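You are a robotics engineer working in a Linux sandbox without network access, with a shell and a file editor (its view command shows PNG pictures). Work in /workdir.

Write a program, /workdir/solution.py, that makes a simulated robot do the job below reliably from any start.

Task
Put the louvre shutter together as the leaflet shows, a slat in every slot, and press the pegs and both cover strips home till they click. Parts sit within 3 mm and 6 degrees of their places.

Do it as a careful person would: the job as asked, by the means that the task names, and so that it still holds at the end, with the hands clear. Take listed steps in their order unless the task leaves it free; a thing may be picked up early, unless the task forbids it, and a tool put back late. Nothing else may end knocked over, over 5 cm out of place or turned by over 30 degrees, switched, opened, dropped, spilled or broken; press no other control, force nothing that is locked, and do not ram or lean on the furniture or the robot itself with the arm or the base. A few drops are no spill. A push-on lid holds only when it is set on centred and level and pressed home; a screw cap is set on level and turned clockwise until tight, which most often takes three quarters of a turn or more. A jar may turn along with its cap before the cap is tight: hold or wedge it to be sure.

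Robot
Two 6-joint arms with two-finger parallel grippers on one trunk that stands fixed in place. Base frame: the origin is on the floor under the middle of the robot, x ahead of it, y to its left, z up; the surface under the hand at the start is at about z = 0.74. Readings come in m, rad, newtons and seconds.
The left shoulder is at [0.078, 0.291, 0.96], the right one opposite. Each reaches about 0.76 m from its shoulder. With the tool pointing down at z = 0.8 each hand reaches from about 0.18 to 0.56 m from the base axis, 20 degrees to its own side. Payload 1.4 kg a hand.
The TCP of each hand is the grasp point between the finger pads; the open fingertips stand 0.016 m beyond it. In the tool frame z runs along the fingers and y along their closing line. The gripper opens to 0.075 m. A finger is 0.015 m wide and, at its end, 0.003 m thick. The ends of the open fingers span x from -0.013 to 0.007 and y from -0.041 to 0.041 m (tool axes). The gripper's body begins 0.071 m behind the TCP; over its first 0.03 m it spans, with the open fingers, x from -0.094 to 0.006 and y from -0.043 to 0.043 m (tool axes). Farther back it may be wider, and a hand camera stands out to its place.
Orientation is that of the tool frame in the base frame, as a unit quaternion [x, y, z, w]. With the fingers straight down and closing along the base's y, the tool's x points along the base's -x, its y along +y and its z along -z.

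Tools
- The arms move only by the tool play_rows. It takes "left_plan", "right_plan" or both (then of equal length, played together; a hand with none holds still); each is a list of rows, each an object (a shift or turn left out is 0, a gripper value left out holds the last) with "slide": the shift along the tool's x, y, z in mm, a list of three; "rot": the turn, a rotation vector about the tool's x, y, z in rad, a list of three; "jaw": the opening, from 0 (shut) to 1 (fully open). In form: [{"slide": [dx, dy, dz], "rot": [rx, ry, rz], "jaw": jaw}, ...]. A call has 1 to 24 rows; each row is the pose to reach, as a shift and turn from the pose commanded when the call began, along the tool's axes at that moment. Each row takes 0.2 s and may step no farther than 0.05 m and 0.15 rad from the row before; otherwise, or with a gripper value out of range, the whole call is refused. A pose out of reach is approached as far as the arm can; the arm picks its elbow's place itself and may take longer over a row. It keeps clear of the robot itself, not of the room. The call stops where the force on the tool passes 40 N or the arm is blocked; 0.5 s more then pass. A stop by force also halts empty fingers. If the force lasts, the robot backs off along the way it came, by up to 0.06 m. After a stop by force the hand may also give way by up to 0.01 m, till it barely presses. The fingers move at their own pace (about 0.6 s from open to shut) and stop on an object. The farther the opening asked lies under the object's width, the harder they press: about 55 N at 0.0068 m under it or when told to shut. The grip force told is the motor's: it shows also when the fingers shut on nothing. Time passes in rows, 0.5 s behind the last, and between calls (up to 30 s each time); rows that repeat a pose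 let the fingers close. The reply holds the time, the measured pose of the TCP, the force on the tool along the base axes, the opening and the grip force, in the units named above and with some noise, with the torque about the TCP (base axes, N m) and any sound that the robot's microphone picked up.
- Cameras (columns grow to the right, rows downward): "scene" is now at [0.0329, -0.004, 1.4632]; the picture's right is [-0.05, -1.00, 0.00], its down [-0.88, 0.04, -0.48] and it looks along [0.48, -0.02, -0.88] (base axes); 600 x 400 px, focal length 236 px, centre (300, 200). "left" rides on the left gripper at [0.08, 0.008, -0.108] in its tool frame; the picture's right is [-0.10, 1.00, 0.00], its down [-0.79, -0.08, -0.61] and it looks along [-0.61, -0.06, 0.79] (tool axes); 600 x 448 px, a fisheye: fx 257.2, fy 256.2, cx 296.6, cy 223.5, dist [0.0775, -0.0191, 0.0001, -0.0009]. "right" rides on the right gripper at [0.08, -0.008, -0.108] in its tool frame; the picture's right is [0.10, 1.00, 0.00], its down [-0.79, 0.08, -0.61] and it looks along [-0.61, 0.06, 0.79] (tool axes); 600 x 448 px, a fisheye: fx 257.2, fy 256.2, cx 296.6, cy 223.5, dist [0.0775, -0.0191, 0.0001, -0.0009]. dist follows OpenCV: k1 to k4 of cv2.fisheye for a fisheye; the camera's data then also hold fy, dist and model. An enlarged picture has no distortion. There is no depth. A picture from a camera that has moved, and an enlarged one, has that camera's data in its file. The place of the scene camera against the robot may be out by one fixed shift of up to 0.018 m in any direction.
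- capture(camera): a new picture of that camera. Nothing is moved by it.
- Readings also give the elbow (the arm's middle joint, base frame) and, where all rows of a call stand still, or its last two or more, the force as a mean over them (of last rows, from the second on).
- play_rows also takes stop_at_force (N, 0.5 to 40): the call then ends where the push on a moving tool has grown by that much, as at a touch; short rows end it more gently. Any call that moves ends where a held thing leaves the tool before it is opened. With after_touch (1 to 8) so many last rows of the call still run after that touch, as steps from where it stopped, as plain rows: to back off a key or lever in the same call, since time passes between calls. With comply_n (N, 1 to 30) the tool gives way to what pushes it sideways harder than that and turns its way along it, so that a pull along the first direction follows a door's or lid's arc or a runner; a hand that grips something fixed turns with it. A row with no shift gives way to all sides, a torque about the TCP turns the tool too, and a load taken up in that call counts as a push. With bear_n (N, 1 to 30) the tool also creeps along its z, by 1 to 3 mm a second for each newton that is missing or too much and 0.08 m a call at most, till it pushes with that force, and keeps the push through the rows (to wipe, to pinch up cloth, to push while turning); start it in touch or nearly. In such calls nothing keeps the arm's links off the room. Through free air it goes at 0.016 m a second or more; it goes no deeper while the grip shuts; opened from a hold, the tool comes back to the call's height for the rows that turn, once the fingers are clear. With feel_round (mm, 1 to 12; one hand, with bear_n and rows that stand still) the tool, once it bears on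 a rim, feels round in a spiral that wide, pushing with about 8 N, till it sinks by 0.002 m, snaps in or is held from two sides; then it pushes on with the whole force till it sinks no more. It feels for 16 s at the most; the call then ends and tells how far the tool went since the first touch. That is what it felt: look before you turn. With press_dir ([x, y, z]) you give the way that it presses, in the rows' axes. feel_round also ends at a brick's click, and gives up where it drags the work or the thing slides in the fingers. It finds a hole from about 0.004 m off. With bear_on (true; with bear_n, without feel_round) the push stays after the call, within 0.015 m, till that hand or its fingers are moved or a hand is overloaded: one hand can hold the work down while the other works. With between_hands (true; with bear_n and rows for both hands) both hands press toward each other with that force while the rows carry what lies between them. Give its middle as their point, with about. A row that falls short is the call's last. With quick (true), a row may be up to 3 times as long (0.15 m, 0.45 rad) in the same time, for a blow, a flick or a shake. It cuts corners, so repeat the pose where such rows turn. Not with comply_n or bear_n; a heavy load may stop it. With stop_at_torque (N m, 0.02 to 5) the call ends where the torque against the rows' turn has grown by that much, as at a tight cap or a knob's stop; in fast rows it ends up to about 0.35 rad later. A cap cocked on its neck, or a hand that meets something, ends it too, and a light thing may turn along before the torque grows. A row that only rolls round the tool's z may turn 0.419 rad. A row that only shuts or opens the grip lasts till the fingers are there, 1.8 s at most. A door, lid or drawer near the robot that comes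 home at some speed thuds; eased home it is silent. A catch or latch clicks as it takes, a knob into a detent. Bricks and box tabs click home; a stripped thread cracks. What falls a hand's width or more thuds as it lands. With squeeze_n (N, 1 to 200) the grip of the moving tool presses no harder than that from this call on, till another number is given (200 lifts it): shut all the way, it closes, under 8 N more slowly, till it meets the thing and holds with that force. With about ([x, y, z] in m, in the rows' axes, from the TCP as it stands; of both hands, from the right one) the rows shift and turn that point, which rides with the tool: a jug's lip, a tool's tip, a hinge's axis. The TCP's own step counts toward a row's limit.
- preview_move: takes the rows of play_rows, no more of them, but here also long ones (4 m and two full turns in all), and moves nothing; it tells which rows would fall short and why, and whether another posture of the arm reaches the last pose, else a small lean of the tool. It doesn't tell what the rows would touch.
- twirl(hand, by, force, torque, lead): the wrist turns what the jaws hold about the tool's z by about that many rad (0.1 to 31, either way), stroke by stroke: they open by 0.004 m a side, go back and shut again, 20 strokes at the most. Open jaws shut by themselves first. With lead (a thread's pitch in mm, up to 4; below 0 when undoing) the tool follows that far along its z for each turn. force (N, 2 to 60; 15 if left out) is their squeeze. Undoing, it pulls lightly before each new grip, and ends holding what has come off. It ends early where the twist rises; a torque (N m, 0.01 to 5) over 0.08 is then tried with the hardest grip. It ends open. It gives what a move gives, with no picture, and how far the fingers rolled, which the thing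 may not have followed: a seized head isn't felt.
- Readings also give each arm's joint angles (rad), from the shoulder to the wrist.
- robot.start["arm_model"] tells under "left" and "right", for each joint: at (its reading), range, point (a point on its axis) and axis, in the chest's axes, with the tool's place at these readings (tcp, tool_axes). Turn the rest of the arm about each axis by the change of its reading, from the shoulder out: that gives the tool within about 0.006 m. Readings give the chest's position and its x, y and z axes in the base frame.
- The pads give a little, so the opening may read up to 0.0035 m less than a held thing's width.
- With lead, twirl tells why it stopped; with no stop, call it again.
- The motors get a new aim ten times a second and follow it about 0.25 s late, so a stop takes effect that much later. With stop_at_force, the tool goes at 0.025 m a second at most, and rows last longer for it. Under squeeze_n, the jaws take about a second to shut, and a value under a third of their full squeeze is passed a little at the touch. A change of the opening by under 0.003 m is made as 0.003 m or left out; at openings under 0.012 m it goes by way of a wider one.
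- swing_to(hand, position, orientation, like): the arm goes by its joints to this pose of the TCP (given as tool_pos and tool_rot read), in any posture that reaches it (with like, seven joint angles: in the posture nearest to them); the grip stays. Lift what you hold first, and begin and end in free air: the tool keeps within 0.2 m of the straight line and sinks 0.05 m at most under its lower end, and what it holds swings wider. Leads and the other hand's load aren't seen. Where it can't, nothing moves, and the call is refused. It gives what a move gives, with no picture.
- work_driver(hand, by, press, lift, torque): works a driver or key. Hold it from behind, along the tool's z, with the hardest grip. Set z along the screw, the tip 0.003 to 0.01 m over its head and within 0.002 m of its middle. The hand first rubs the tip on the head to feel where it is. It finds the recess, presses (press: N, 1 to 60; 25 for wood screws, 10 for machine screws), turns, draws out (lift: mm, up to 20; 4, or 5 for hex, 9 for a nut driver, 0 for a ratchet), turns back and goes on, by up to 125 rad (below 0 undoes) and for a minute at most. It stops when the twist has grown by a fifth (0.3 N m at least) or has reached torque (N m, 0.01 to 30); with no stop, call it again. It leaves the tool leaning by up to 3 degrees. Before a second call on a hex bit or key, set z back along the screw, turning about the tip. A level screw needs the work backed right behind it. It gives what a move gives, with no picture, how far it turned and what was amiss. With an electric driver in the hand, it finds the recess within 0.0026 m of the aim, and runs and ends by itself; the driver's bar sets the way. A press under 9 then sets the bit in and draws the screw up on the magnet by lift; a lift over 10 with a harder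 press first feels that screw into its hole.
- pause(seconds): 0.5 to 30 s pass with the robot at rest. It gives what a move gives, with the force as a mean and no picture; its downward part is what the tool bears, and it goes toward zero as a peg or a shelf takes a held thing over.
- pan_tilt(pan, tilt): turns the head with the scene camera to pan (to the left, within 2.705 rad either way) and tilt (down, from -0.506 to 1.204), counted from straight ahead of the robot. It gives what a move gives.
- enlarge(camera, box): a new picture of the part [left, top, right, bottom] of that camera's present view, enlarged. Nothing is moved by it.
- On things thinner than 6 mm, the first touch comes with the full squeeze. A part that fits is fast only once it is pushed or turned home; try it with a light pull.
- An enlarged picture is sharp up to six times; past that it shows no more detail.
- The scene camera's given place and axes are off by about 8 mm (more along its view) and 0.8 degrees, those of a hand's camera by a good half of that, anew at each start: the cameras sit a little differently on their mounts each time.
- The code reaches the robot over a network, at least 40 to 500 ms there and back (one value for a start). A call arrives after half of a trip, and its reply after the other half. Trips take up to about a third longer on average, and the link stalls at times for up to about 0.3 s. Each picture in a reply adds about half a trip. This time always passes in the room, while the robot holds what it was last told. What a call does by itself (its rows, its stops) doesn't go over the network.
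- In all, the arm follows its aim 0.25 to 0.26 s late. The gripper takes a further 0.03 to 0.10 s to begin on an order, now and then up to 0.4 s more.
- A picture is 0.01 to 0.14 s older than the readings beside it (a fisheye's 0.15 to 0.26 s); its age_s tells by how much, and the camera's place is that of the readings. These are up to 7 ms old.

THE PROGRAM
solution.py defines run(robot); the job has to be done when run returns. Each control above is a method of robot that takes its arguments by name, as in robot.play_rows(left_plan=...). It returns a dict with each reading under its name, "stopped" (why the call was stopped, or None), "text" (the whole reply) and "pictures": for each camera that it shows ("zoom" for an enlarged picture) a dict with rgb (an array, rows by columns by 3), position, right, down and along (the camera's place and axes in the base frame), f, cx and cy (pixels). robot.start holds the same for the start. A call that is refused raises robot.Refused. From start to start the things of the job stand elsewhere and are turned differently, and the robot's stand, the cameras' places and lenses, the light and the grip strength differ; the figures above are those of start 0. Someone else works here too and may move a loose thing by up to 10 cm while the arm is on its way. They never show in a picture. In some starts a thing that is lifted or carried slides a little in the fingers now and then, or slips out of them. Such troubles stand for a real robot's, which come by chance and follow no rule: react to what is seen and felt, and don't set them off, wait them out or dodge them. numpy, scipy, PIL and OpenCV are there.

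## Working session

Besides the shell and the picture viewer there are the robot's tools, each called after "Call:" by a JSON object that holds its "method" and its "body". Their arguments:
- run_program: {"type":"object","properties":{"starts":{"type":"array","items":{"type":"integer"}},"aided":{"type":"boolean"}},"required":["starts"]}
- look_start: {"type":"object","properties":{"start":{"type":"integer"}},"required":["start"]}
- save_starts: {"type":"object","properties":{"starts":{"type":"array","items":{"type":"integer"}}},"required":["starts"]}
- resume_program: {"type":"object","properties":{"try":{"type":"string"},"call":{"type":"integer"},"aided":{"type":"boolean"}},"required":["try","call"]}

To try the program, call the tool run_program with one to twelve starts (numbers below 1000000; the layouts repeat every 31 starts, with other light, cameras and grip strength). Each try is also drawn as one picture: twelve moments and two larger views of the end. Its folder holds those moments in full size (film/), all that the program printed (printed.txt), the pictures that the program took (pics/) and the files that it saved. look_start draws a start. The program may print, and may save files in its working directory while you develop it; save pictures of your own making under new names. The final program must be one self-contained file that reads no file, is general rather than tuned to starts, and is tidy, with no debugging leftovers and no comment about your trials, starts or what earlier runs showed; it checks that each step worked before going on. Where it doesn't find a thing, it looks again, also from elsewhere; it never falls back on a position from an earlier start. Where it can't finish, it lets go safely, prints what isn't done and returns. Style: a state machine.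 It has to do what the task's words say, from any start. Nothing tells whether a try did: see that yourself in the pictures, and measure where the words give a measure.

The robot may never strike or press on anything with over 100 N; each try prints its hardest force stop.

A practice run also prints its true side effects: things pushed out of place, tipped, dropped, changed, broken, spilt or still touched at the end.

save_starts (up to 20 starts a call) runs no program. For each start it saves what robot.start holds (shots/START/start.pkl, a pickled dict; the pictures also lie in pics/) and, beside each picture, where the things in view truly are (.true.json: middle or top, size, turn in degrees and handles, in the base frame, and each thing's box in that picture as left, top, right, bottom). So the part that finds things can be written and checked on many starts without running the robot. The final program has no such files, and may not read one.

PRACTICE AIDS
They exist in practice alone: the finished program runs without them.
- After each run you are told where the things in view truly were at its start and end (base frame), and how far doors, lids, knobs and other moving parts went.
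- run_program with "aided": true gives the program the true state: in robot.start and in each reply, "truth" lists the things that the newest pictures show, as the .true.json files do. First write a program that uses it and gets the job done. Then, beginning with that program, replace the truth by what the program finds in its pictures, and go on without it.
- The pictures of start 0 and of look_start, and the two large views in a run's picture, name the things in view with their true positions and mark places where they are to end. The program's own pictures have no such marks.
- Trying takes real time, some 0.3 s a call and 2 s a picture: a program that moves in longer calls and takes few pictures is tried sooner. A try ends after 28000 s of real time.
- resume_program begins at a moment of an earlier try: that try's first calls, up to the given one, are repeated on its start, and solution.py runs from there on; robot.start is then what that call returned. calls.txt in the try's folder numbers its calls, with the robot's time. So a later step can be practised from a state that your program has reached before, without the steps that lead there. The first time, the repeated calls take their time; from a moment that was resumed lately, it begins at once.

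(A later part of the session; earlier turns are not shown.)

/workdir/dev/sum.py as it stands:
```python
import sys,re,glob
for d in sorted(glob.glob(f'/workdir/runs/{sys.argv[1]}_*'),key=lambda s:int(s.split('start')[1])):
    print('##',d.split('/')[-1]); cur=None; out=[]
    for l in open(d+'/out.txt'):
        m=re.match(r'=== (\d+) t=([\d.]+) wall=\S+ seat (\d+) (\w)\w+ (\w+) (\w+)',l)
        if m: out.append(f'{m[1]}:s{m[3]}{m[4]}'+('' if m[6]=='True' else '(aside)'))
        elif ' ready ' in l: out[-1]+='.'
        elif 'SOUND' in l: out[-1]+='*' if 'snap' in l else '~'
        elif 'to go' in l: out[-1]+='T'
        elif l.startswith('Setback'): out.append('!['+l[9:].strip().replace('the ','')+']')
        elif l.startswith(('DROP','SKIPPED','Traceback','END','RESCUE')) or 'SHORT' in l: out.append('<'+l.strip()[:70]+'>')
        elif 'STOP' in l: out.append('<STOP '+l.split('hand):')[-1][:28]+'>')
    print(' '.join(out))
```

```bash
cd /workdir; cat src/i_work.py src/j_job.py dev/hooks.py
```

```text
# ---------------------------------------------------------------- the hands' skills

HOVER = 0.07
PRESS = (16, 22, 28, 34)
SHOVED = on_plane(3 * MM, 0.02)


class Worker:
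    """Takes, carries and presses parts, looking with the hand's camera before each fine move."""

    def __init__(self, cell, planner):
        self.cell, self.kit, self.planner = cell, cell.kit, planner

    def travel(self, hand, goal, jaw=None):
        hand.go(self.planner.route(hand, goal), jaw=jaw, hold=2)

    def hover(self, hand, T, jaw=None):
        self.travel(hand, raised(hand.arm.joints_for(T), HOVER), jaw)

    def park(self, hand):
        if np.abs(hand.arm.q - hand.rest).max() > 0.1:
            self.travel(hand, hand.rest)

    def withdraw(self, hand):
        """Takes a hand out of close quarters by the way it came."""
        way_out, hand.way_out = hand.way_out, None
        if way_out:
            hand.relax()
            hand.line(*way_out, learn=0, hold=2)

    def look(self, hand, parts, around=None):
        """Tells for each part whether the hand's camera sees it where it is believed to be."""
        view = self.cell.hand_view(hand, around)
        SEEN.clear()  #dbg
        seen = {part: self.cell.see(view, part) for part in parts}
        print(NCALL[0], hand.name[0], 'look', *SEEN)  #dbg
        return seen

    def calibrate(self, hand):
        """Finds the errors of an arm and its camera from a first look at the bars."""
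        self.cell.find_fingers(hand)
        bars = [bar for bar in self.kit.bars if bar.known()]
        for y in (0.1, 0.2, 0.0):
            self.travel(hand, hand.arm.joints_for(tool_down(0, (0.42, y * hand.side, 0.88))))
            view = self.cell.hand_view(hand)
            fits = sorted((self.cell.fit(view, bar) for bar in bars), key=lambda fit: -fit.score * fit.count ** 0.5)
            SEEN.clear()  #dbg
            seen = [self.cell.see(view, fit.body, 0.6) for fit in fits if fit.count > 30]
            print(NCALL[0], 'calibrate', *SEEN)  #dbg
            hand.calibrated = seen.count(True) > 1
            if hand.calibrated:
                return
        raise Setback(f'the {hand.name} camera does not find the bars')

    def neighbours(self, part):
        """The part and those next to it, to steady the belief before the part itself is looked at."""
        mates = [p for p in self.kit.carried_by(part.parent) if part.parent and p is not part]
        mates.sort(key=lambda p: norm((p.world() - part.world())[:3, 3]))
        return [part.parent] * (part.parent is self.kit.holder) + [part] + mates[:2]

    def landmarks(self, seat):
        """What shows where a seat is."""
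        if seat.host not in self.kit.bars:
            return [seat.host] * bool(seat.host.shape.pieces) + self.kit.carried_by(seat.host)[:3]
        return sorted((part for part in self.kit.bars if part.seat), key=lambda part: part is not seat.host)

    @staticmethod
    def surroundings(part, margin):
        """Points round a peg, for an enlarged picture; larger parts need none."""
        if part.name == 'peg':
            return apply(part.world(), block(part.shape.half + margin * np.array([1, 1, 0.3])))
        return None

    def fetch(self, move):
        hand, part, small = move.hand, move.part, move.part not in self.kit.bars

        def goal(out):
            return part.world() @ move.first_turn @ move.taken @ shift(z=-out)

        clear = (17 if small else 31) * MM
        self.hover(hand, goal(clear), move.opening)
        if not self.look(hand, self.neighbours(part))[part]:
            raise Setback(f'the {part.name} is not where it was')
        hand.line(goal(clear + 7 * MM), goal(clear), hold=2)
        if not self.look(hand, [part], self.surroundings(part, 22 * MM))[part]:
            raise Setback(f'the {part.name} is not between the fingers')
        hand.way_out = [goal(clear)]
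        hand.line(goal(clear - 2 * MM), goal(0), pace=6 * MM, learn=0)
        miss = twist(goal(0), hand.tool())
        say(hand, 'at grasp', mm(miss))  #dbg
        if norm(miss[:3]) > 5 * MM:
            raise Setback(f'the fingers do not get round the {part.name}')
        gently = small and abs(move.roll) > 0.15
        hand.grip(SHUT, 2 if gently else 200)
        part.origin = Seat(part.name, part.parent, part.T @ move.first_turn, -EZ, 12)
        sigma = np.array([1.2, 0.3, 0.8 + 10 * abs(move.roll), 8, 15, 5]) * MM
        part.put(hand.arm, inv(move.held @ from_twist(miss * (1, 0, 1, 0, 1, 0))), sigma)
        hand.held, hand.way_out = part, None
        hand.line(shift(z=26 * MM) @ hand.tool(), pace=7 * MM)
        if gently:
            hand.grip(SHUT)
        self.check_grip(hand)
        if part.name == 'strip':
            self.look(hand, [part])

    def holds(self, hand):
        return -3.5 * MM < hand.width - 2 * hand.held.shape.half[1] < 2 * MM

    def check_grip(self, hand):
        if not self.holds(hand):
            raise Setback(f'the {hand.held.name} is not in the fingers')

    def release(self, hand, parent, T, sigma):
        """Lets the held part go, believing it at a pose, and draws the fingers back."""
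        part = hand.held
        hand.relax()
        part.place(parent, T, sigma)
        hand.held = hand.way_out = None
        hand.grip(2 * part.shape.half[1] + (7 if part.name == 'slat' else 12) * MM)
        hand.line(hand.tool() @ shift(z=-(36 if part in self.kit.bars else 20) * MM), learn=0, hold=2)

    def lay(self, hand, target):
        """Lays the held bar down."""
        part = hand.held

        def goal(up):
            return shift(z=up) @ target @ inv(part.T)

        self.hover(hand, goal(20 * MM))
        self.check_grip(hand)
        part.doubt(Fitting.SLIP)
        self.look(hand, [part])
        hand.line(goal(15 * MM), goal(6 * MM))
        hand.line(goal(0), pace=4 * MM, force=-(1.5 + part.weight) * EZ, learn=0)
        say(hand, 'laid', mm(twist(goal(0), hand.tool())))  #dbg
        T = part.world()
        self.release(hand, None, flat(*T[:2, 3], target[2, 3], yaw_of(T)), SHOVED)
        if not self.look(hand, [part])[part]:
            raise Setback(f'the {part.name} is not where it was laid')

    def touch(self, hand, part, local, landmarks):
        """Sets the shut fingers on a part."""
        def goal(out):
            return part.world() @ local @ shift(z=-out)

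        self.hover(hand, goal(12 * MM), SHUT)
        if self.look(hand, landmarks)[landmarks[0]] is False:
            raise Setback(f'the {landmarks[0].name} is not where it was')
        hand.line(goal(14 * MM), goal(6 * MM))
        hand.way_out = [goal(22 * MM)]
        hand.line(goal(4 * MM), goal(-3 * MM), pace=4 * MM, learn=0)

    def brace(self, hand, seat, bulks):
        """Holds the first stile down with a hand's fingertips, if the other arm leaves room for it."""
        cost, local = self.planner.bracing(hand, seat, self.kit.layout(self.cell.other(hand).held), bulks)
        print('brace', round(cost, 1), mm(local[:3, 3]))  #dbg
        if np.isfinite(cost):
            self.touch(hand, seat.host, local, self.landmarks(seat))
            hand.push(hand.tool(), -22 * EZ)
            say(hand, 'braced', mm(twist(seat.host.world() @ local, hand.tool())))  #dbg
            seat.host.doubt(on_plane(1.5 * MM, 0.008))
        return bool(np.isfinite(cost))

    def tamp(self, seat, x, forces):
        """Presses on a part with the fingertips, ever harder till it snaps; tells how far it then stands out."""
        part, layout, snaps = seat.part, self.kit.layout(), self.cell.snaps
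        spot = shift(x, 0, part.shape.half[2])
        yaws = (0, np.pi) if part.name == 'slat' else ALL_ROUND
        options = [(*self.planner.fingering(hand, part.world(), spot[None], np.zeros(1), layout, yaws=yaws), hand)
                   for hand in self.cell.hands]
        cost, local, hand = min(options, key=lambda option: option[0])
        if np.isinf(cost):
            raise Setback(f'no hand gets at the {part.name}')
        self.park(self.cell.other(hand))
        self.touch(hand, part, local, self.landmarks(seat) + [part])
        home = self.kit.seat_pose(seat) @ seat.turn @ local

        def proud():
            return (apply(home, FINGERTIP * EZ) - apply(hand.tool(), FINGERTIP * EZ)) @ seat.direction()

        for force in forces:
            if self.cell.snaps == snaps:
                hand.push(shift(*(3 * MM - proud()) * seat.direction()) @ home, force * seat.direction())
                say(hand, 'tamped', force, mm(proud()), mm(twist(home, hand.tool())))  #dbg
        seat.snaps += self.cell.snaps - snaps
        left = proud()
        self.withdraw(hand)
        part.doubt(np.array([0, 0, 4 * MM, 0, 0.02 * (part.name != 'peg'), 0]))
        self.look(hand, self.landmarks(seat) + [part])
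        print('   to go', mm(self.kit.to_go(seat, part)))  #dbg
        return left


class Fitting:
    """Brings the part that a hand holds into a seat."""
    SLIP = np.array([2.5, 0, 1.0, 0, 25, 0]) * MM
    LIGHT_PUSH = {'rail': 4, 'stile': 5, 'slat': 2.5, 'peg': 4, 'strip': 4}
    BITE = {'rail': 6 * MM, 'stile': 6 * MM, 'slat': 7 * MM, 'peg': 6 * MM, 'strip': 4 * MM}
    PROBES = np.array([0, 0, 1.8, -1.8, 3, -3]) * MM

    def __init__(self, worker, hand, seat, last_turn):
        self.worker, self.kit, self.cell, self.hand, self.seat = worker, worker.kit, worker.cell, hand, seat
        self.part, seat.turn, self.eyes = hand.held, last_turn, [hand]
        self.base = seat.host.parent or seat.host
        self.level, self.in_shutter = self.part in self.kit.bars, self.base in self.kit.bars
        self.bias, self.braced, self.entered = np.zeros(3), False, False

    def goal(self, out):
        """The tool's pose with the part that far out; a slight lean is let be, as mending it stirs up friction."""
        part, seat = self.part, self.seat
        T = shift(*self.bias) @ self.kit.seat_pose(seat, self.entered) @ seat.outside(out) @ seat.turn
        most = np.array([0.012, 0.01, min(0.25 * MM / part.shape.half[0], 0.012)])
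        lean, foot = np.clip(twist(T, part.world())[3:], -most, most), shift(z=-part.shape.half[2])
        return T @ foot @ turn(*lean) @ inv(foot) @ inv(part.T)

    def to_go(self):
        return self.kit.to_go(self.seat, self.part)

    def look(self):
        for eye in self.eyes:
            self.worker.look(eye, [self.part] + self.worker.landmarks(self.seat),
                             self.worker.surroundings(self.part, 35 * MM))

    def arrive(self):
        hand, seat, worker = self.hand, self.seat, self.worker
        worker.hover(hand, shift(z=25 * MM * self.level) @ self.goal(seat.depth + 8 * MM))
        worker.check_grip(hand)
        self.part.doubt(self.SLIP)
        if worker.look(hand, [self.part] + worker.landmarks(seat)).get(seat.host) is False:
            raise Setback(f'the {seat.host.name} is not where it was')
        if self.level:
            other = self.cell.other(hand)
            bulks = [hand.bulk(T) for T in (None, self.goal(seat.depth), self.goal(0))]
            self.braced = worker.brace(other, seat, bulks)
            self.eyes += [other] * self.braced
            hand.line(shift(z=8 * MM) @ self.goal(seat.depth + 11 * MM))

    def slide(self, until, most):
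        """Slides the part on, pushing as hard as it needs up to a limit; tells whether it got there.

        Bars slide on the bench, which brings them to the height of their mates.
        """
        hand, way = self.hand, self.seat.direction()
        bearing = (1 + self.part.weight) * self.level
        stiffness, force, stride = 1 / (hand.give(way) ** 2 @ STIFFNESS), 0.3 * bearing, 15 * MM
        for _ in range(12):
            before = self.to_go()
            if before < until + MM:
                return True
            aim = max(before - stride, until - MM)
            hand.line(self.goal(before - MM), self.goal(aim), force=force * way - bearing * EZ, pace=4 * MM, learn=0)
            after = self.to_go()
            say(hand, 'slide', round(force, 1), mm(after), mm(twist(self.goal(after), hand.tool())))  #dbg
            if force >= most and before - after < MM:
                break
            force = np.clip(force + max(stiffness * (after - aim), 1.2 * (before - after < MM)), 0, most)
            stride = np.clip(2 * (before - after), 3 * MM, 15 * MM) if force < most else 4 * MM
        return self.to_go() < until + MM

    def enter(self):
        """Tries the seat's mouth; where the part meets the rim, it looks, backs off and tries a little aside."""
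        hand, seat, name = self.hand, self.seat, self.part.name
        ready = seat.depth + 4 * MM
        ramp = unit(np.cross(np.cross(-EZ, seat.direction()), seat.direction())) * (name == 'slat')
        for probe in self.PROBES:
            along = unit(np.cross(hand.tool()[:3, 1], seat.direction()))
            self.bias = probe * along * (not self.level) - 0.8 * MM * ramp
            hand.line(self.goal(ready + 7 * MM), self.goal(ready), pace=7 * MM, learn=0.5 * (not self.level), hold=2)
            self.look()
            say(hand, 'ready', mm(twist(self.goal(ready), hand.tool())))  #dbg
            hand.way_out = [self.goal(ready), shift(z=25 * MM) @ self.goal(ready)]
            if not self.slide(max(seat.depth - self.BITE[name] - 2 * MM, 3 * MM), self.LIGHT_PUSH[name]) or self.level:
                self.base.doubt(SHOVED)
                self.look()
            self.entered = self.to_go() < seat.depth - self.BITE[name]
            if self.entered:
                return
            self.worker.check_grip(hand)
            hand.line(self.goal(ready + 4 * MM), learn=0)
            self.base.doubt(SHOVED / 2)
            self.part.doubt(self.SLIP / 2)
        raise Setback(f'the {name} does not enter its seat')

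    def send_home(self):
        """Pushes the part as far as the fingers can take it; beside a rail they cannot follow a slat."""
        hand, seat, name, way = self.hand, self.seat, self.part.name, self.seat.direction()
        snaps, self.bias = self.cell.snaps, self.bias / 2
        short = {'peg': 4 * MM, 'strip': 3 * MM, 'slat': 21 * MM * (seat is self.kit.slat_seats[-1])}.get(name, 0.0)
        self.slide(short * self.in_shutter, 7 if self.braced else self.LIGHT_PUSH[name] + 1)
        if self.level:
            self.base.doubt(SHOVED)
            self.look()
            hand.push(self.goal(0), (8 if self.braced else 0.5) * way - self.part.weight * EZ)
            say(hand, 'squared', mm(twist(self.goal(0), hand.tool())))  #dbg
        for force in PRESS[:3] if name == 'peg' and self.in_shutter else ():
            if self.cell.snaps == snaps:
                hand.push(self.goal(max(self.to_go() - 3 * MM, 0)), force * way)
                say(hand, 'pressed', force, mm(self.to_go()), mm(twist(self.goal(0), hand.tool())))  #dbg
        seat.snaps = self.cell.snaps - snaps

    def let_go(self):
        """Leaves the part in its seat; tells how far it still had to go."""
        hand, seat, part, worker = self.hand, self.seat, self.part, self.worker
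        left = max(self.to_go(), 0)
        if self.braced:
            hand.relax()
            worker.withdraw(self.eyes[1])
        if self.in_shutter:
            seat.part, part.seat = part, seat
        sigma = np.abs(seat.outside(3 * MM + left / 2)[:3, 3]) + 0.6 * MM
        worker.release(hand, seat.host, self.kit.seat_pose(seat) @ seat.outside(left) @ seat.turn,
                       np.r_[sigma, 0.005, 0.005, 0.012])
        self.base.doubt(on_plane(2 * MM, 0.01))
        seen = [worker.look(eye, worker.landmarks(seat) + [part] * (not self.level))[part] for eye in self.eyes]
        print('   seated', part.name, mm(left), mm(twist(seat.host.world() @ seat.local @ seat.turn, part.world())))  #dbg
        return left, seen


# ---------------------------------------------------------------- the job

class Job:
    """The state machine: each state is a method that does its work and returns the next state."""
    MOST_SETBACKS = 6

    def __init__(self, robot):
        self.cell = Cell(robot)
        self.kit = self.cell.kit
        self.planner = self.worker = self.site = self.seat = self.move = None
        self.setbacks = collections.Counter()

    def run(self, state):
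        while state:
            try:
                state = state()
            except (Setback, self.cell.robot.Refused) as trouble:
                print(f'Setback: {trouble}')
                self.setbacks[self.seat] += 1
                state = self.recover if self.setbacks[self.seat] <= self.MOST_SETBACKS else None

    def clear_view(self):
        """Takes the arms out of the scene camera's view, the left one straight back, as a wall stands beside it."""
        left, right = self.cell.hands
        start, rest = forward(left.side, left.aim), forward(left.side, left.rest)
        left.play([inverse(left.side, between(start, rest, share)) for share in np.linspace(0.1, 1, 10)])
        right.play([right.rest])
        self.cell.call('pan_tilt', pan=-0.08, tilt=1.0)
        self.cell.call('pause', seconds=0.5)
        return self.survey

    def survey(self):
        self.planner = Planner(self.cell, Survey(self.cell).bench)
        self.worker = Worker(self.cell, self.planner)
        missing = [part.name for part in self.kit.parts if part.grasps and not part.known()]
        if missing:
            raise Setback('not found: ' + ', '.join(missing))
        return self.prepare

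    def prepare(self):
        if self.site is None:
            self.site = self.planner.choose_site()
        for hand in self.cell.hands:
            if not hand.calibrated:
                self.worker.calibrate(hand)
                self.worker.park(hand)
        return self.choose

    def choose(self):
        self.seat = next((seat for seat in self.kit.seats if not seat.done), None)
        if self.seat is None:
            return None
        if self.seat.part:
            return self.press_home
        if self.kit.seats[0].part:
            self.site = self.kit.stiles[0].world()
        self.move = self.planner.next_move(self.kit.layout(), self.site, self.seat)
        if self.move is None:
            raise Setback(f'no hand can bring a {self.seat.name} to its place')
        return self.fetch

    def fetch(self):
        self.worker.park(self.cell.other(self.move.hand))
        self.worker.fetch(self.move)
        return self.insert if self.move.seat and self.move.seat.depth else self.lay

    def lay(self):
        move = self.move
        self.worker.lay(move.hand, move.target @ move.last_turn)
        if move.seat:
            move.seat.part, move.part.seat, move.seat.done = move.part, move.seat, True
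        return self.choose

    def insert(self):
        fitting = Fitting(self.worker, self.move.hand, self.seat, self.move.last_turn)
        fitting.arrive()
        fitting.enter()
        fitting.send_home()
        self.left, seen = fitting.let_go()
        return self.press_home

    def press_home(self):
        seat = self.seat
        if seat.name == 'strip':
            for x in (PIN_X, -PIN_X):
                self.worker.tamp(seat, x, PRESS)
        elif seat.name == 'peg' and not seat.snaps:
            self.worker.tamp(seat, 0, PRESS)
        elif seat.name == 'slat' and self.left > 2.5 * MM:
            self.worker.tamp(seat, 0, (2, 3, 4, 4))
        seat.done = True
        return self.choose

    def recover(self):
        """Frees the hands, puts back what they hold, and looks at everything anew."""
        for hand in sorted(self.cell.hands, key=lambda hand: not hand.held) if self.worker else ():
            self.worker.withdraw(hand)
        for hand in sorted(self.cell.hands, key=lambda hand: bool(hand.held)) if self.worker else ():
            if hand.held and self.worker.holds(hand):
                origin = hand.held.origin
                if origin.host is None:
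                    self.worker.lay(hand, origin.local)
                else:
                    fitting = Fitting(self.worker, hand, origin, np.eye(4))
                    fitting.arrive()
                    fitting.enter()
                    fitting.send_home()
                    fitting.let_go()
            elif hand.held:
                on_drop(self, hand)  #dbg
            if hand.held:
                hand.held.put(hand.held.origin.host, hand.held.origin.local, on_plane(2 * MM, 0.02))
                hand.held = None
            self.worker.park(hand)
        return self.survey


def run(robot):
    job = Job(robot)
    job.run(job.clear_view)


# ======== dev hooks
import pickle, time
np.set_printoptions(precision=4, suppress=True, linewidth=170)
WALL=[0,0]; SEEN=[]; LOG=[]; CALLS=[]; NCALL=[0]
def _clean(r): return {k:v for k,v in r.items() if k not in('pictures','arm_model')}
_call=Cell.call
def call(self,control,**a):
    t0=time.time(); r=_call(self,control,**a); NCALL[0]+=1; WALL[0]+=time.time()-t0
    CALLS.append(dict(n=NCALL[0],wall=time.time()-t0,control=control,a=a,r=_clean(r),q={H.name:H.arm.q.copy() for H in self.hands}))
    if r.get('heard'): print(f"[{NCALL[0]}] SOUND",r.get('heard'))
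    if r['stopped']: print(f"[{NCALL[0]}] STOP {r['stopped'][:150]}")
    if 'out of reach' in r['text']: print(f"[{NCALL[0]}] SHORT",[l[50:] for l in r['text'].splitlines() if 'out of reach' in l])
    return r
Cell.call=call
_picture=Cell.picture
def picture(self,camera,box=None):
    t0=time.time(); p=_picture(self,camera,box); NCALL[0]+=1; WALL[1]+=time.time()-t0
    pickle.dump(dict(n=NCALL[0],tag=str(NCALL[0]),cam=camera,box=box,pic=p,r=CALLS[-1]['r'] if CALLS else None),_LOG); _LOG.flush(); return p
Cell.picture=picture
def dump():
    print('wall calls/pics',np.round(WALL),'cpu',round(time.process_time()))
    pickle.dump(CALLS,open('calls.pkl','wb'))
import sys,types,builtins,traceback
_OUT=open('out.txt','w',buffering=1); _LOG=open('logs.pkl','wb')
def print(*a,**k): builtins.print(*a,**k,file=_OUT)
def _alias():
    m=types.ModuleType('<run_path>'); m.__dict__.update(globals()); sys.modules['<run_path>']=m
def say(h,*tag):
    print(NCALL[0],h.name[0],*tag,'F',np.round(h.force,1),'w',round(h.width*1e3,1))
def mm(v): return np.round(np.asarray(v)*1e3,1)
def save_state(j):
    _alias(); c=j.cell; r=c.robot; c.robot=None; o=c.overview; c.overview=None
    pickle.dump((j,NCALL[0]),open(f'state_{NCALL[0]}.pkl','wb')); c.robot=r; c.overview=o
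_choose=Job.choose
def choose(self):
    for s in self.kit.seats:
        if self.setbacks[s]>=SKIP and not s.done and s not in self.kit.frame_seats: s.done=True; print('SKIPPED',s.name)
    if sum(s.done for s in self.kit.seats)>=UNTIL or time.time()-T0>BUDGET: return None
    save_state(self); nxt=_choose(self); m=self.move
    if nxt==self.fetch: print(f'=== {NCALL[0]} t={CALLS[-1]["r"]["time"] if CALLS else 0} wall={time.time()-T0:.0f} seat',self.kit.seats.index(self.seat),m.hand.name,m.part.name,bool(m.seat),round(m.cost,1),'roll',m.roll,'held',mm(m.held[:3,3]),'pitch',np.round(-m.held[0,2],2))
    return nxt
Job.choose=choose
T0=time.time()
def run(robot):
    try:
        if RESUME:
            _alias(); j,NCALL[0]=pickle.load(open(RESUME,'rb')); j.cell.robot=robot; j.cell.scene_view(); j.run(j.choose)
        else:
            j=Job(robot); j.run(j.clear_view)
        print('END',[int(s.done) for s in j.kit.seats])
    except Exception: print(traceback.format_exc())
    dump()

def on_drop(j,hand):
    part,c,w=hand.held,j.cell,j.worker; P=part.world()
    print('DROP',part.name,mm(P[:3,3]))
    hand.held=None; part.put(None,P,on_plane(.002,.02)); part.found=False; w.park(hand); w.park(c.other(hand))
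    at=np.r_[P[:2,3],BAR_Z]; views=[c.scene_view(at+block((.15,.15,.02)))]
    truth=[getattr(c.robot,'capture')(camera='scene').get('truth')]; NCALL[0]+=1
    try:
        w.travel(hand,hand.arm.joints_for(tool_down(0,at+(0,0,.11))),OPENING); views.append(c.hand_view(hand)); w.park(hand)
    except Setback as e: print(e)
    _alias(); r=c.robot; c.robot=None; pickle.dump((j,part,views,truth),open(f'drop_{NCALL[0]}.pkl','wb')); c.robot=r
    if part.origin.host is not None:
        part.put(part.origin.host,part.origin.local,on_plane(.002,.02)); part.found=c.see(views[0],part,.7)
        print('back in place',part.found)
        if not part.found:
            part.put(None,shift(2,2,0),on_plane(.002,.02)); part.grasps=None; part.name='lost'; j.seat.done=True; print('SKIPPED',j.seat.name)
```

```bash
cd /workdir; python3 dev/sum.py 032; ls runs/032_start7 | head -50; cat dev/lib.py dev/replay.py dev/sl1.py dev/seat.sh
```

```text
## 032_start0
18:s0r 35:s1l ![fingers do not get round rail] 47:s1l ![stile is not where it was] 68:s1l. 106:s2r <[121] SHORT ["rm can: row 7 (row 7: the arm would meet the robot's bod>. 142:s3r...... ![stile does not enter its seat] 243:s3r...... ![stile does not enter its seat] 342:s3r...... ![stile does not enter its seat] 440:s3r...... ![stile does not enter its seat] 538:s3r <STOP  the held thing left the too> ![right hand was stopped on its way] <DROP stile [ 411.2 -367.5  848.9]> 556:s3r...... ![stile does not enter its seat] 656:s3r...... ![stile does not enter its seat] <END [1, 1, 1, 0, 0, 0, 0, 0, 0, 0, 0, 0, 0, 0, 0, 0, 0, 0, 0]>
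## 032_start1
20:s0r 36:s1l. 71:s2r. 110:s3r. 147:s4r.* 173:s5r..* 204:s6r.* 225:s7r.* 248:s8l.... 291:s9l.T 322:s10l. 340:s11l.... 381:s12l.... 421:s13l. 440:s14l ![slat is not where it was] 446:s14l.T 478:s15l...... ![slat does not enter its seat]. 549:s15l.. 574:s16l....T 620:s17l....TT <END [1, 1, 1, 1, 1, 1, 1, 1, 1, 1, 1, 1, 1, 1, 1, 1, 1, 1, 0]>
## 032_start2
18:s0r(aside) 33:s0l 49:s1l. 83:s2r..... 168:s3r(aside) 184:s3r...... ![stile does not enter its seat] 282:s3r...... ![stile does not enter its seat] 381:s3r...... ![stile does not enter its seat] 479:s3r. 520:s4r..* 552:s5l.* 578:s6r.* 599:s7r.* 622:s8l. 644:s9l ![slat is not between fingers] 652:s9l. 671:s10l.T 702:s11l ![slat is not between fingers] 710:s11l. <END [1, 1, 1, 1, 1, 1, 1, 1, 1, 1, 1, 1, 0, 0, 0, 0, 0, 0, 0]>
## 032_start4
18:s0r(aside) ![fingers do not get round stile] 31:s0r(aside) 47:s0l 63:s1r.. 97:s2r. 136:s3r. 175:s4r..* 208:s5r..* <STOP  the arm was blocked; the co> 241:s6r.* 264:s7r.* 286:s8l. 308:s9l.T 340:s10l. 358:s11l ![slat is not where it was] 364:s11l.T 395:s12l. 417:s13l. 438:s14l... 474:s15l.T 505:s16l.T 538:s17l...... ![strip does not enter its seat]. 604:s17l...... ![strip does not enter its seat]. <SKIPPED strip> <END [1, 1, 1, 1, 1, 1, 1, 1, 1, 1, 1, 1, 1, 1, 1, 1, 1, 1, 0]>
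## 032_start5
18:s0r 34:s1l.. 87:s2r. 128:s3r. 164:s4r.* 188:s5l.* 213:s6r.* 237:s7r..T 279:s8l.. 308:s9l. 328:s10l. 347:s11l.. 373:s12l.. 400:s13l.. 426:s14l. 448:s15l... 481:s16l ![fingers do not get round slat] 492:s16l.T 526:s17l.TT 568:s18l..TT <END [1, 1, 1, 1, 1, 1, 1, 1, 1, 1, 1, 1, 1, 1, 1, 1, 1, 1, 1]>
## 032_start6
18:s0r 34:s1l. 72:s2r. 111:s3r <STOP  the held thing left the too> ![right hand was stopped on its way] <DROP stile [ 396.3 -396.4  855.2]> 130:s3r.. 184:s4r.* 207:s5r.* 230:s6r.* 251:s7r.* 273:s8l...T 321:s9l. 343:s10l.T 374:s11l... 405:s12l.. 429:s13l......T 491:s14l.T 522:s15l...T 567:s16l...... ![slat does not enter its seat]. 635:s16l...... ![slat does not enter its seat]...... ![slat does not enter its seat]...... ![slat does not enter its seat]...... ![slat does not enter its seat]...... ![slat does not enter its seat]...... ![slat does not enter its seat] <END [1, 1, 1, 1, 1, 1, 1, 1, 1, 1, 1, 1, 1, 1, 1, 1, 0, 0, 0]>
## 032_start7
18:s0r 33:s1l. <[61] SHORT ["rm can: row 5 (row 5: the arm would meet the robot's body> 69:s2r. 104:s3r. 141:s4r....* 184:s5r.* 209:s6r.* 230:s7r....* 272:s8l.T 305:s9l. 323:s10l. 341:s11l. 359:s12l. 379:s13l. 397:s14l. 419:s15l. 437:s16l..T 472:s17l.TT 522:s18l...... ![strip does not enter its seat]. 605:s18l. <STOP  the arm was blocked (hand o>TT <END [1, 1, 1, 1, 1, 1, 1, 1, 1, 1, 1, 1, 1, 1, 1, 1, 1, 1, 1]>
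## 032_start19
18:s0r 34:s1l. 69:s2r. 108:s3r. 144:s4r.* 168:s5r.* 191:s6r....* 232:s7r.* 253:s8l.T 285:s9l.T 316:s10l. 334:s11l.... 372:s12l.... 409:s13l.T 440:s14l. 459:s15l....T 511:s16l.T 539:s17l...... ![strip does not enter its seat]. 612:s17l..TT 666:s18l..T <STOP  the arm was blocked (hand o>T <END [1, 1, 1, 1, 1, 1, 1, 1, 1, 1, 1, 1, 1, 1, 1, 1, 1, 1, 1]>
calls.pkl
calls.txt
film
film.png
logs.pkl
out.txt
pics
printed.txt
solution.py
state_104.pkl
state_141.pkl
state_18.pkl
state_184.pkl
state_209.pkl
state_230.pkl
state_272.pkl
state_305.pkl
state_323.pkl
state_33.pkl
state_341.pkl
state_359.pkl
state_379.pkl
state_397.pkl
state_419.pkl
state_437.pkl
state_472.pkl
state_522.pkl
state_605.pkl
state_649.pkl
state_69.pkl
import glob,pickle,sys,time,json
for _f in sorted(glob.glob('/workdir/src/*.py')): exec(compile(open(_f).read(),_f,'exec'))
SEEN=[]; NCALL=[0]
np.set_printoptions(precision=4,suppress=True,linewidth=170)
def save(ims,cols=1,fn='/tmp/a.png'):
    w=max(i.shape[1] for i in ims); rows=[]
    for k in range(0,len(ims),cols):
        h=max(i.shape[0] for i in ims[k:k+cols]); r=np.zeros((h,w*cols,3),np.uint8)
        for j,i in enumerate(ims[k:k+cols]): r[:i.shape[0],j*w:j*w+i.shape[1]]=np.clip(i,0,255) if i.ndim==3 else np.clip(i,0,255)[...,None]
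        rows.append(r)
    cv2.imwrite(fn,np.vstack(rows)[...,::-1])
def log_of(s): return pickle.load(open(f'/workdir/runs/{"011" if s<10 else "012"}_start{s}/log.pkl','rb'))
def draw_fit(im,f,sc=1,col=(0,255,0)):
    if len(f.edges)<1: return im
    px,n,J=f.project(f.offset); w,s=f.measure(px,n,3)
    for u,a,b in zip(px,w,s): cv2.circle(im,tuple(np.round((u+.5)*sc-.5).astype(int).tolist()),1 if sc>1 else 0,col if b>0 and abs(a)<1 else (255,0,0),-1)
    return im
def rectify(v,T,ax,lim,res,at=0):
    a=np.arange(lim[0],lim[1],res); b=np.arange(lim[2],lim[3],res)[::-1]
    X=np.full((len(b),len(a),3),float(at)); X[...,ax[0]]=a[None]; X[...,ax[1]]=b[:,None]
    u=v.project(apply(T,X)); im=cv2.remap(v.rgb,u[...,0].astype(np.float32),u[...,1].astype(np.float32),cv2.INTER_CUBIC)
    return np.clip(im,0,255).astype(np.uint8),a,b
def grid(im,a,b,step=.005):
    im=im.copy()
    for x in np.arange(np.ceil(a.min()/step),a.max()/step):
        i=int(np.argmin(abs(a-x*step))); im[::4,i]=(0,255,255) if x%2==0 else (0,120,255)
        if x%2==0: cv2.putText(im,f'{x*step*1000:.0f}',(i+1,10),0,.35,(255,255,255))
    for y in np.arange(np.ceil(b.min()/step),b.max()/step):
        i=int(np.argmin(abs(b-y*step))); im[i,::4]=(0,255,255) if y%2==0 else (0,120,255)
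        if y%2==0: cv2.putText(im,f'{y*step*1000:.0f}',(1,i-1),0,.35,(255,255,255))
    return im
import types
def load_state(fn):
    m=types.ModuleType('<run_path>'); m.__dict__.update(globals()); sys.modules['<run_path>']=m
    return pickle.load(open(fn,'rb'))[0]
def log_at(run):
    import os
    if os.path.exists(f'/workdir/runs/{run}/log.pkl'): return {l['n']:l for l in pickle.load(open(f'/workdir/runs/{run}/log.pkl','rb'))}
    f=open(f'/workdir/runs/{run}/logs.pkl','rb'); o={}
    while True:
        try: l=pickle.load(f); o[l['n']]=l
        except EOFError: return o
COLS=[(255,0,0),(0,160,0),(0,0,255),(220,140,0),(160,0,200),(0,170,170),(0,0,0)]
def scatter(series,xl,yl,title='',size=300,line=False):
    im=np.full((size,size,3),255,np.uint8)
    def P(x,y): return int((x-xl[0])/(xl[1]-xl[0])*size),int(size-(y-yl[0])/(yl[1]-yl[0])*size)
    cv2.line(im,P(xl[0],0),P(xl[1],0),(200,200,200)); cv2.line(im,P(0,yl[0]),P(0,yl[1]),(200,200,200)); cv2.rectangle(im,(0,0),(size-1,size-1),(0,0,0))
    for c,(x,y) in zip(itertools.cycle(COLS),series):
        for a,b in zip(x,y):
            if np.isfinite(a+b): cv2.circle(im,P(a,b),2,c,-1)
    cv2.putText(im,f'{title} x{xl} y{yl}',(3,12),0,.38,(0,0,0)); return im
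"""replay(run, state_n, until, hook): re-runs a try's own program on its recorded replies."""
import pickle,sys,types,io,os,builtins
class Done(BaseException): pass
def replay(run,n0,until,patch=None,quiet=True):
    d=f'/workdir/runs/{run}'
    calls={c['n']:c for c in pickle.load(open(d+'/calls.pkl','rb'))}
    pics={}; f=open(d+'/logs.pkl','rb')
    while True:
        try: l=pickle.load(f); pics[l['n']]=l
        except EOFError: break
    os.makedirs('/tmp/rp',exist_ok=True); os.chdir('/tmp/rp')
    m=types.ModuleType('<run_path>'); sys.modules['<run_path>']=m; G=m.__dict__
    exec(compile(open(d+'/solution.py').read(),'sol','exec'),G)
    G['_alias']=lambda:None; G['save_state']=lambda j:None
    G['print']=(lambda *a,**k:None) if quiet else builtins.print
    class Robot:
        class Refused(Exception): pass
        def __getattr__(s,name):
            def f(**a):
                n=G['NCALL'][0]+1
                if n>until: raise Done
                if name in('capture','enlarge'):
                    l=pics[n]; assert l['cam']==a['camera'],(n,l['cam'],a)
                    return {'pictures':{a['camera'] if name=='capture' else 'zoom':l['pic']}}
                assert calls[n]['control']==name
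                return calls[n]['r']
            return f
    j,G['NCALL'][0]=pickle.load(open(f'{d}/state_{n0}.pkl','rb')); j.cell.robot=Robot()
    last=max(n for n,l in pics.items() if n<=n0 and l['cam']=='scene' and l['box'] is None)
    j.cell.overview=G['View'](pics[last]['pic'],j.cell.head)
    if patch: patch(G,j)
    try: j.run(j.choose)
    except Done: pass
    return G,j
import sys; sys.path.insert(0,'/workdir/dev')
from replay import *
import numpy as np,glob,re
run=sys.argv[1]
np.set_printoptions(formatter={'float':lambda v:f'{v:5.1f}'},linewidth=220)
def patch(G,j):
    W=G['Worker']; old=W.look; A,B=j.kit.stiles; inv,apply,shift=G['inv'],G['apply'],G['shift']
    def show(tag,hand):
        seat=j.seat; part=hand.held
        if seat.name!='slat' or not part: return
        o=[]
        for st,U in ((A,A.world()@seat.local),(B,B.world()@shift(y=0.156)@seat.local)):
            e=apply(inv(U)@part.world(),[(s*0.067,0,-0.016) for s in(-1,1)]); e=e[np.argmax(e[:,0]*(1 if st is A else -1))]
            near=np.linalg.norm(apply(U,e)-hand.camera.world()[:3,3])<0.17
            o.append(f"{'near' if near else 'far '} over-back {(abs(e[0])-0.068)*1e3:5.1f} up {e[1]*1e3:5.1f} togo {(e[2]+0.016)*1e3:5.1f}")
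        print(G['NCALL'][0],tag,hand.name[0],j.kit.seats.index(seat),' | '.join(o),hand.force)
    def look(self,hand,parts,around=None):
        r=old(self,hand,parts,around)
        if A in parts: show('look ',hand)
        return r
    W.look=look
    def say(h,*tag):
        if tag[0] in('drive','ready'): show(tag[0],h)
    G['say']=say
txt=open(f'/workdir/runs/{run}/out.txt').read()
n0=int(re.search(r'=== (\d+) .* seat 8 ',txt)[1])
try: replay(run,n0,n0+int(sys.argv[2]),patch)
except KeyError: pass
#!/bin/bash
# seat.sh run n  : the log from call n to the next seat
awk -v n="=== $2 " 'index($0,n)==1{p=1;print;next} /^===/{p=0} p' /workdir/runs/$1/out.txt | sed -e 's/ [a-z]*:0.00\/0\/0.0//g' -e 's/  */ /g' -e 's/\[ /[/g' -e 's/ \]/]/g' | cut -c1-150
```

View /workdir/start0/pics/000_scene.png

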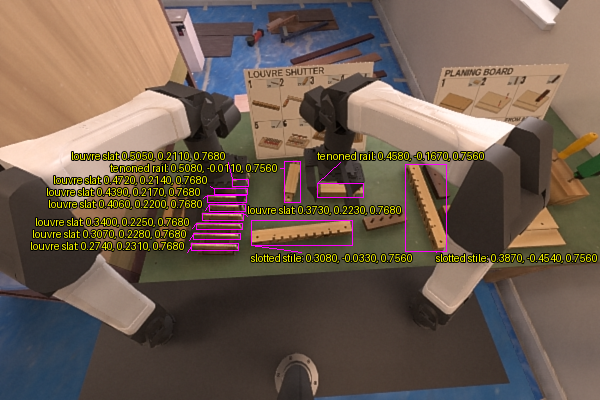

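```bash
cd /workdir; dev/seat.sh 032_start19 334; dev/seat.sh 032_start19 253
```

```text
=== 334 t=585.2 wall=1458 seat 11 left slat True 1.1 roll 0.0 held [0.5 0. 21.] pitch -0.0
336 l look slat:0.88/93/0.9 slat:0.74/150/0.4 slat:0.73/161/0.7
338 l look slat:0.66/151/0.3
339 l at grasp [-0.3 0.4 0.1 1.5 -3. -1.1] F [-2.2 0.7 0.5] w 19.9
343 l look slat:0.76/88/2.4 stile:0.95/217/0.5 stile:0.80/245/0.6 rail:0.40/111/0.3 rail:0.36/112/0.0
345 l look slat:0.70/85/0.1 stile:0.94/203/0.6 stile:0.74/147/0.3 rail:0.27/99/0.2 rail:0.54/74/0.0
345 l ready [-0.5 1.2 1.3 0. 0. 0.] F [-1. 0. -0.4] w 4.9
346 l slide 0.0 32.8 [-1.7 -4.7 0.8 0. 0. 0.] F [-1.2 3. 3.] w 4.9
347 l slide 2.5 32.4 [-1.4 -5.6 0.8 0. 0. 0.] F [-1.8 4.1 4.3] w 4.9
348 l look slat:0.77/84/0.1 stile:0.97/196/0.2 stile:0.67/154/0.7 rail:0.30/85/0.2 rail:0.54/74/0.0
351 l look slat:0.71/95/0.1 stile:0.95/201/0.5 stile:0.74/148/0.7 rail:0.36/98/0.2 rail:0.53/75/0.0
351 l ready [-0.2 -0.2 -0.6 3.5 0. 0.4] F [0. 0.7 0.] w 4.9
352 l slide 0.0 32.7 [-1.1 -4.2 0.7 8.6 0. 0.1] F [-1. 3. 1.7] w 4.9
353 l slide 2.5 31.9 [-1.3 -5.6 0.8 12.7 0. 0.2] F [-1.5 3.8 4.8] w 4.9
354 l slide 2.5 31.6 [-1.3 -5.8 0.7 14.6 0. 0.2] F [-1.4 4.6 4.4] w 4.9
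355 l look slat:0.77/84/0.0 stile:0.96/196/0.5 stile:0.50/148/0.4 rail:0.93/82/0.3 rail:0.51/74/0.2
358 l look slat:0.77/85/0.1 stile:0.96/201/0.2 stile:0.54/150/0.2 rail:0.91/97/0.1 rail:0.51/75/0.2
358 l ready [-1.8 -1.9 -1. 4.8 0. 1.6] F [0.5 0.2 0.] w 4.9
359 l slide 0.0 32.6 [-0.4 -4.6 0.7 10. 0. 0.1] F [-0.9 1.1 1.8] w 4.9
360 l slide 2.2 31.5 [-0.6 -5.2 0.5 14.7 0. 0.2] F [-2.5 5.1 6.5] w 4.9
361 l slide 2.5 31.1 [-0.9 -6.2 0.5 17.4 0. 0.3] F [-1.3 2.9 3.6] w 4.9
362 l look slat:0.74/83/0.0 stile:0.97/196/0.3 stile:0.49/135/0.2 rail:0.92/83/0.5 rail:0.50/74/0.3
365 l look slat:0.71/85/0.1 stile:0.96/203/1.0 stile:0.55/146/0.3 rail:0.88/98/0.2 rail:0.49/75/0.1
365 l ready [-0.3 1.4 0.2 0.1 0. 3.1] F [0.1 1.2 0.3] w 4.9
366 l slide 0.0 28.0 [-1. -1.6 0.5 3. 0.1 4.9] F [-0.2 0.2 -0.3] w 4.9
367 l slide 0.0 14.4 [-2.1 -1.5 0.6 6.5 0.1 5.2] F [-0.3 1. 0.2] w 4.9
368 l slide 0.8 0.3 [-1.9 -1.8 0.6 3.6 0. 2.1] F [1. 0.9 0.2] w 4.9
372 l look stile:0.96/180/1.0 stile:0.55/126/0.5 rail:0.89/62/0.2 rail:0.52/74/0.3 slat:0.69/124/1.2
 seated slat 0.3 [0.5 0.1 1.3 -8.3 -8.3 -1.1]
=== 253 t=458.6 wall=1203 seat 8 left slat True 1.1 roll 0.0 held [0.5 0. 21.] pitch -0.0
256 l look slat:0.74/89/3.0 slat:0.82/139/0.5 slat:0.81/158/0.4
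258 l look slat:0.65/151/0.8
259 l at grasp [-0.6 -1.6 0.3 6.1 2.3 5.8] F [-0.1 0.6 0.2] w 20.0
263 l look slat:0.68/88/2.6 stile:0.95/173/3.4 stile:0.85/254/0.8 rail:0.00/12/0.0 rail:0.82/78/0.3
265 l look slat:0.76/85/0.2 stile:0.84/165/1.5 stile:0.83/156/0.1 rail:0.98/71/0.4
265 l ready [0.7 3. 0.1 -8.2 0. -0.1] F [-0.8 0.7 0.9] w 4.9
266 l slide 0.0 32.7 [-2.2 -4.5 0.2 -0. 0. 0.1] F [-0.2 2.2 2.] w 4.9
267 l slide 2.2 31.3 [-2.2 -6.3 0.4 9.7 0.1 4.1] F [-0.3 2.2 2.4] w 4.9
268 l slide 2.5 29.1 [-1. -7.9 0.6 24.8 0.1 3.1] F [-2.2 2.2 1.9] w 4.9
269 l slide 0.0 23.4 [-4.2 -13.8 0.7 38.8 0.1 2.2] F [-0.7 1.1 3.4] w 4.9
270 l slide 3.5 23.7 [-3.7 -14.4 1.3 46.1 0.1 7.6] F [0. 1.9 3.4] w 4.9
274 l look stile:0.95/146/2.2 stile:0.72/168/0.8 rail:0.96/71/0.2 slat:0.31/93/7.0
 seated slat 23.7 [0.3 1.1 24.6 -0. -10.5 12.4]
276 l look stile:0.94/165/0.8 stile:0.79/258/0.9 rail:0.00/12/0.0 rail:0.97/72/0.0 slat:0.36/115/30.8
279 l tamped 2 15.6 [2.4 2. -15.6 -7.6 1. -0.4] F [-0.6 0.5 0.4] w 0.0
280 l tamped 3 12.0 [1.4 -1.9 -12. 3.7 -2.8 3.] F [-0.9 0.6 0.8] w 0.0
281 l tamped 4 10.2 [0.3 -3.9 -10.2 13.8 -3. 1.9] F [-1.1 1.9 2.] w 0.0
282 l tamped 4 8.5 [-1.5 -5.7 -8.5 18.7 -4.1 3.6] F [-0.7 1. 1.8] w 0.0
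285 l look stile:0.94/168/0.6 stile:0.81/212/0.8 rail:0.00/11/0.0 rail:0.98/71/0.0 slat:0.43/111/6.6
 to go 24.4
```

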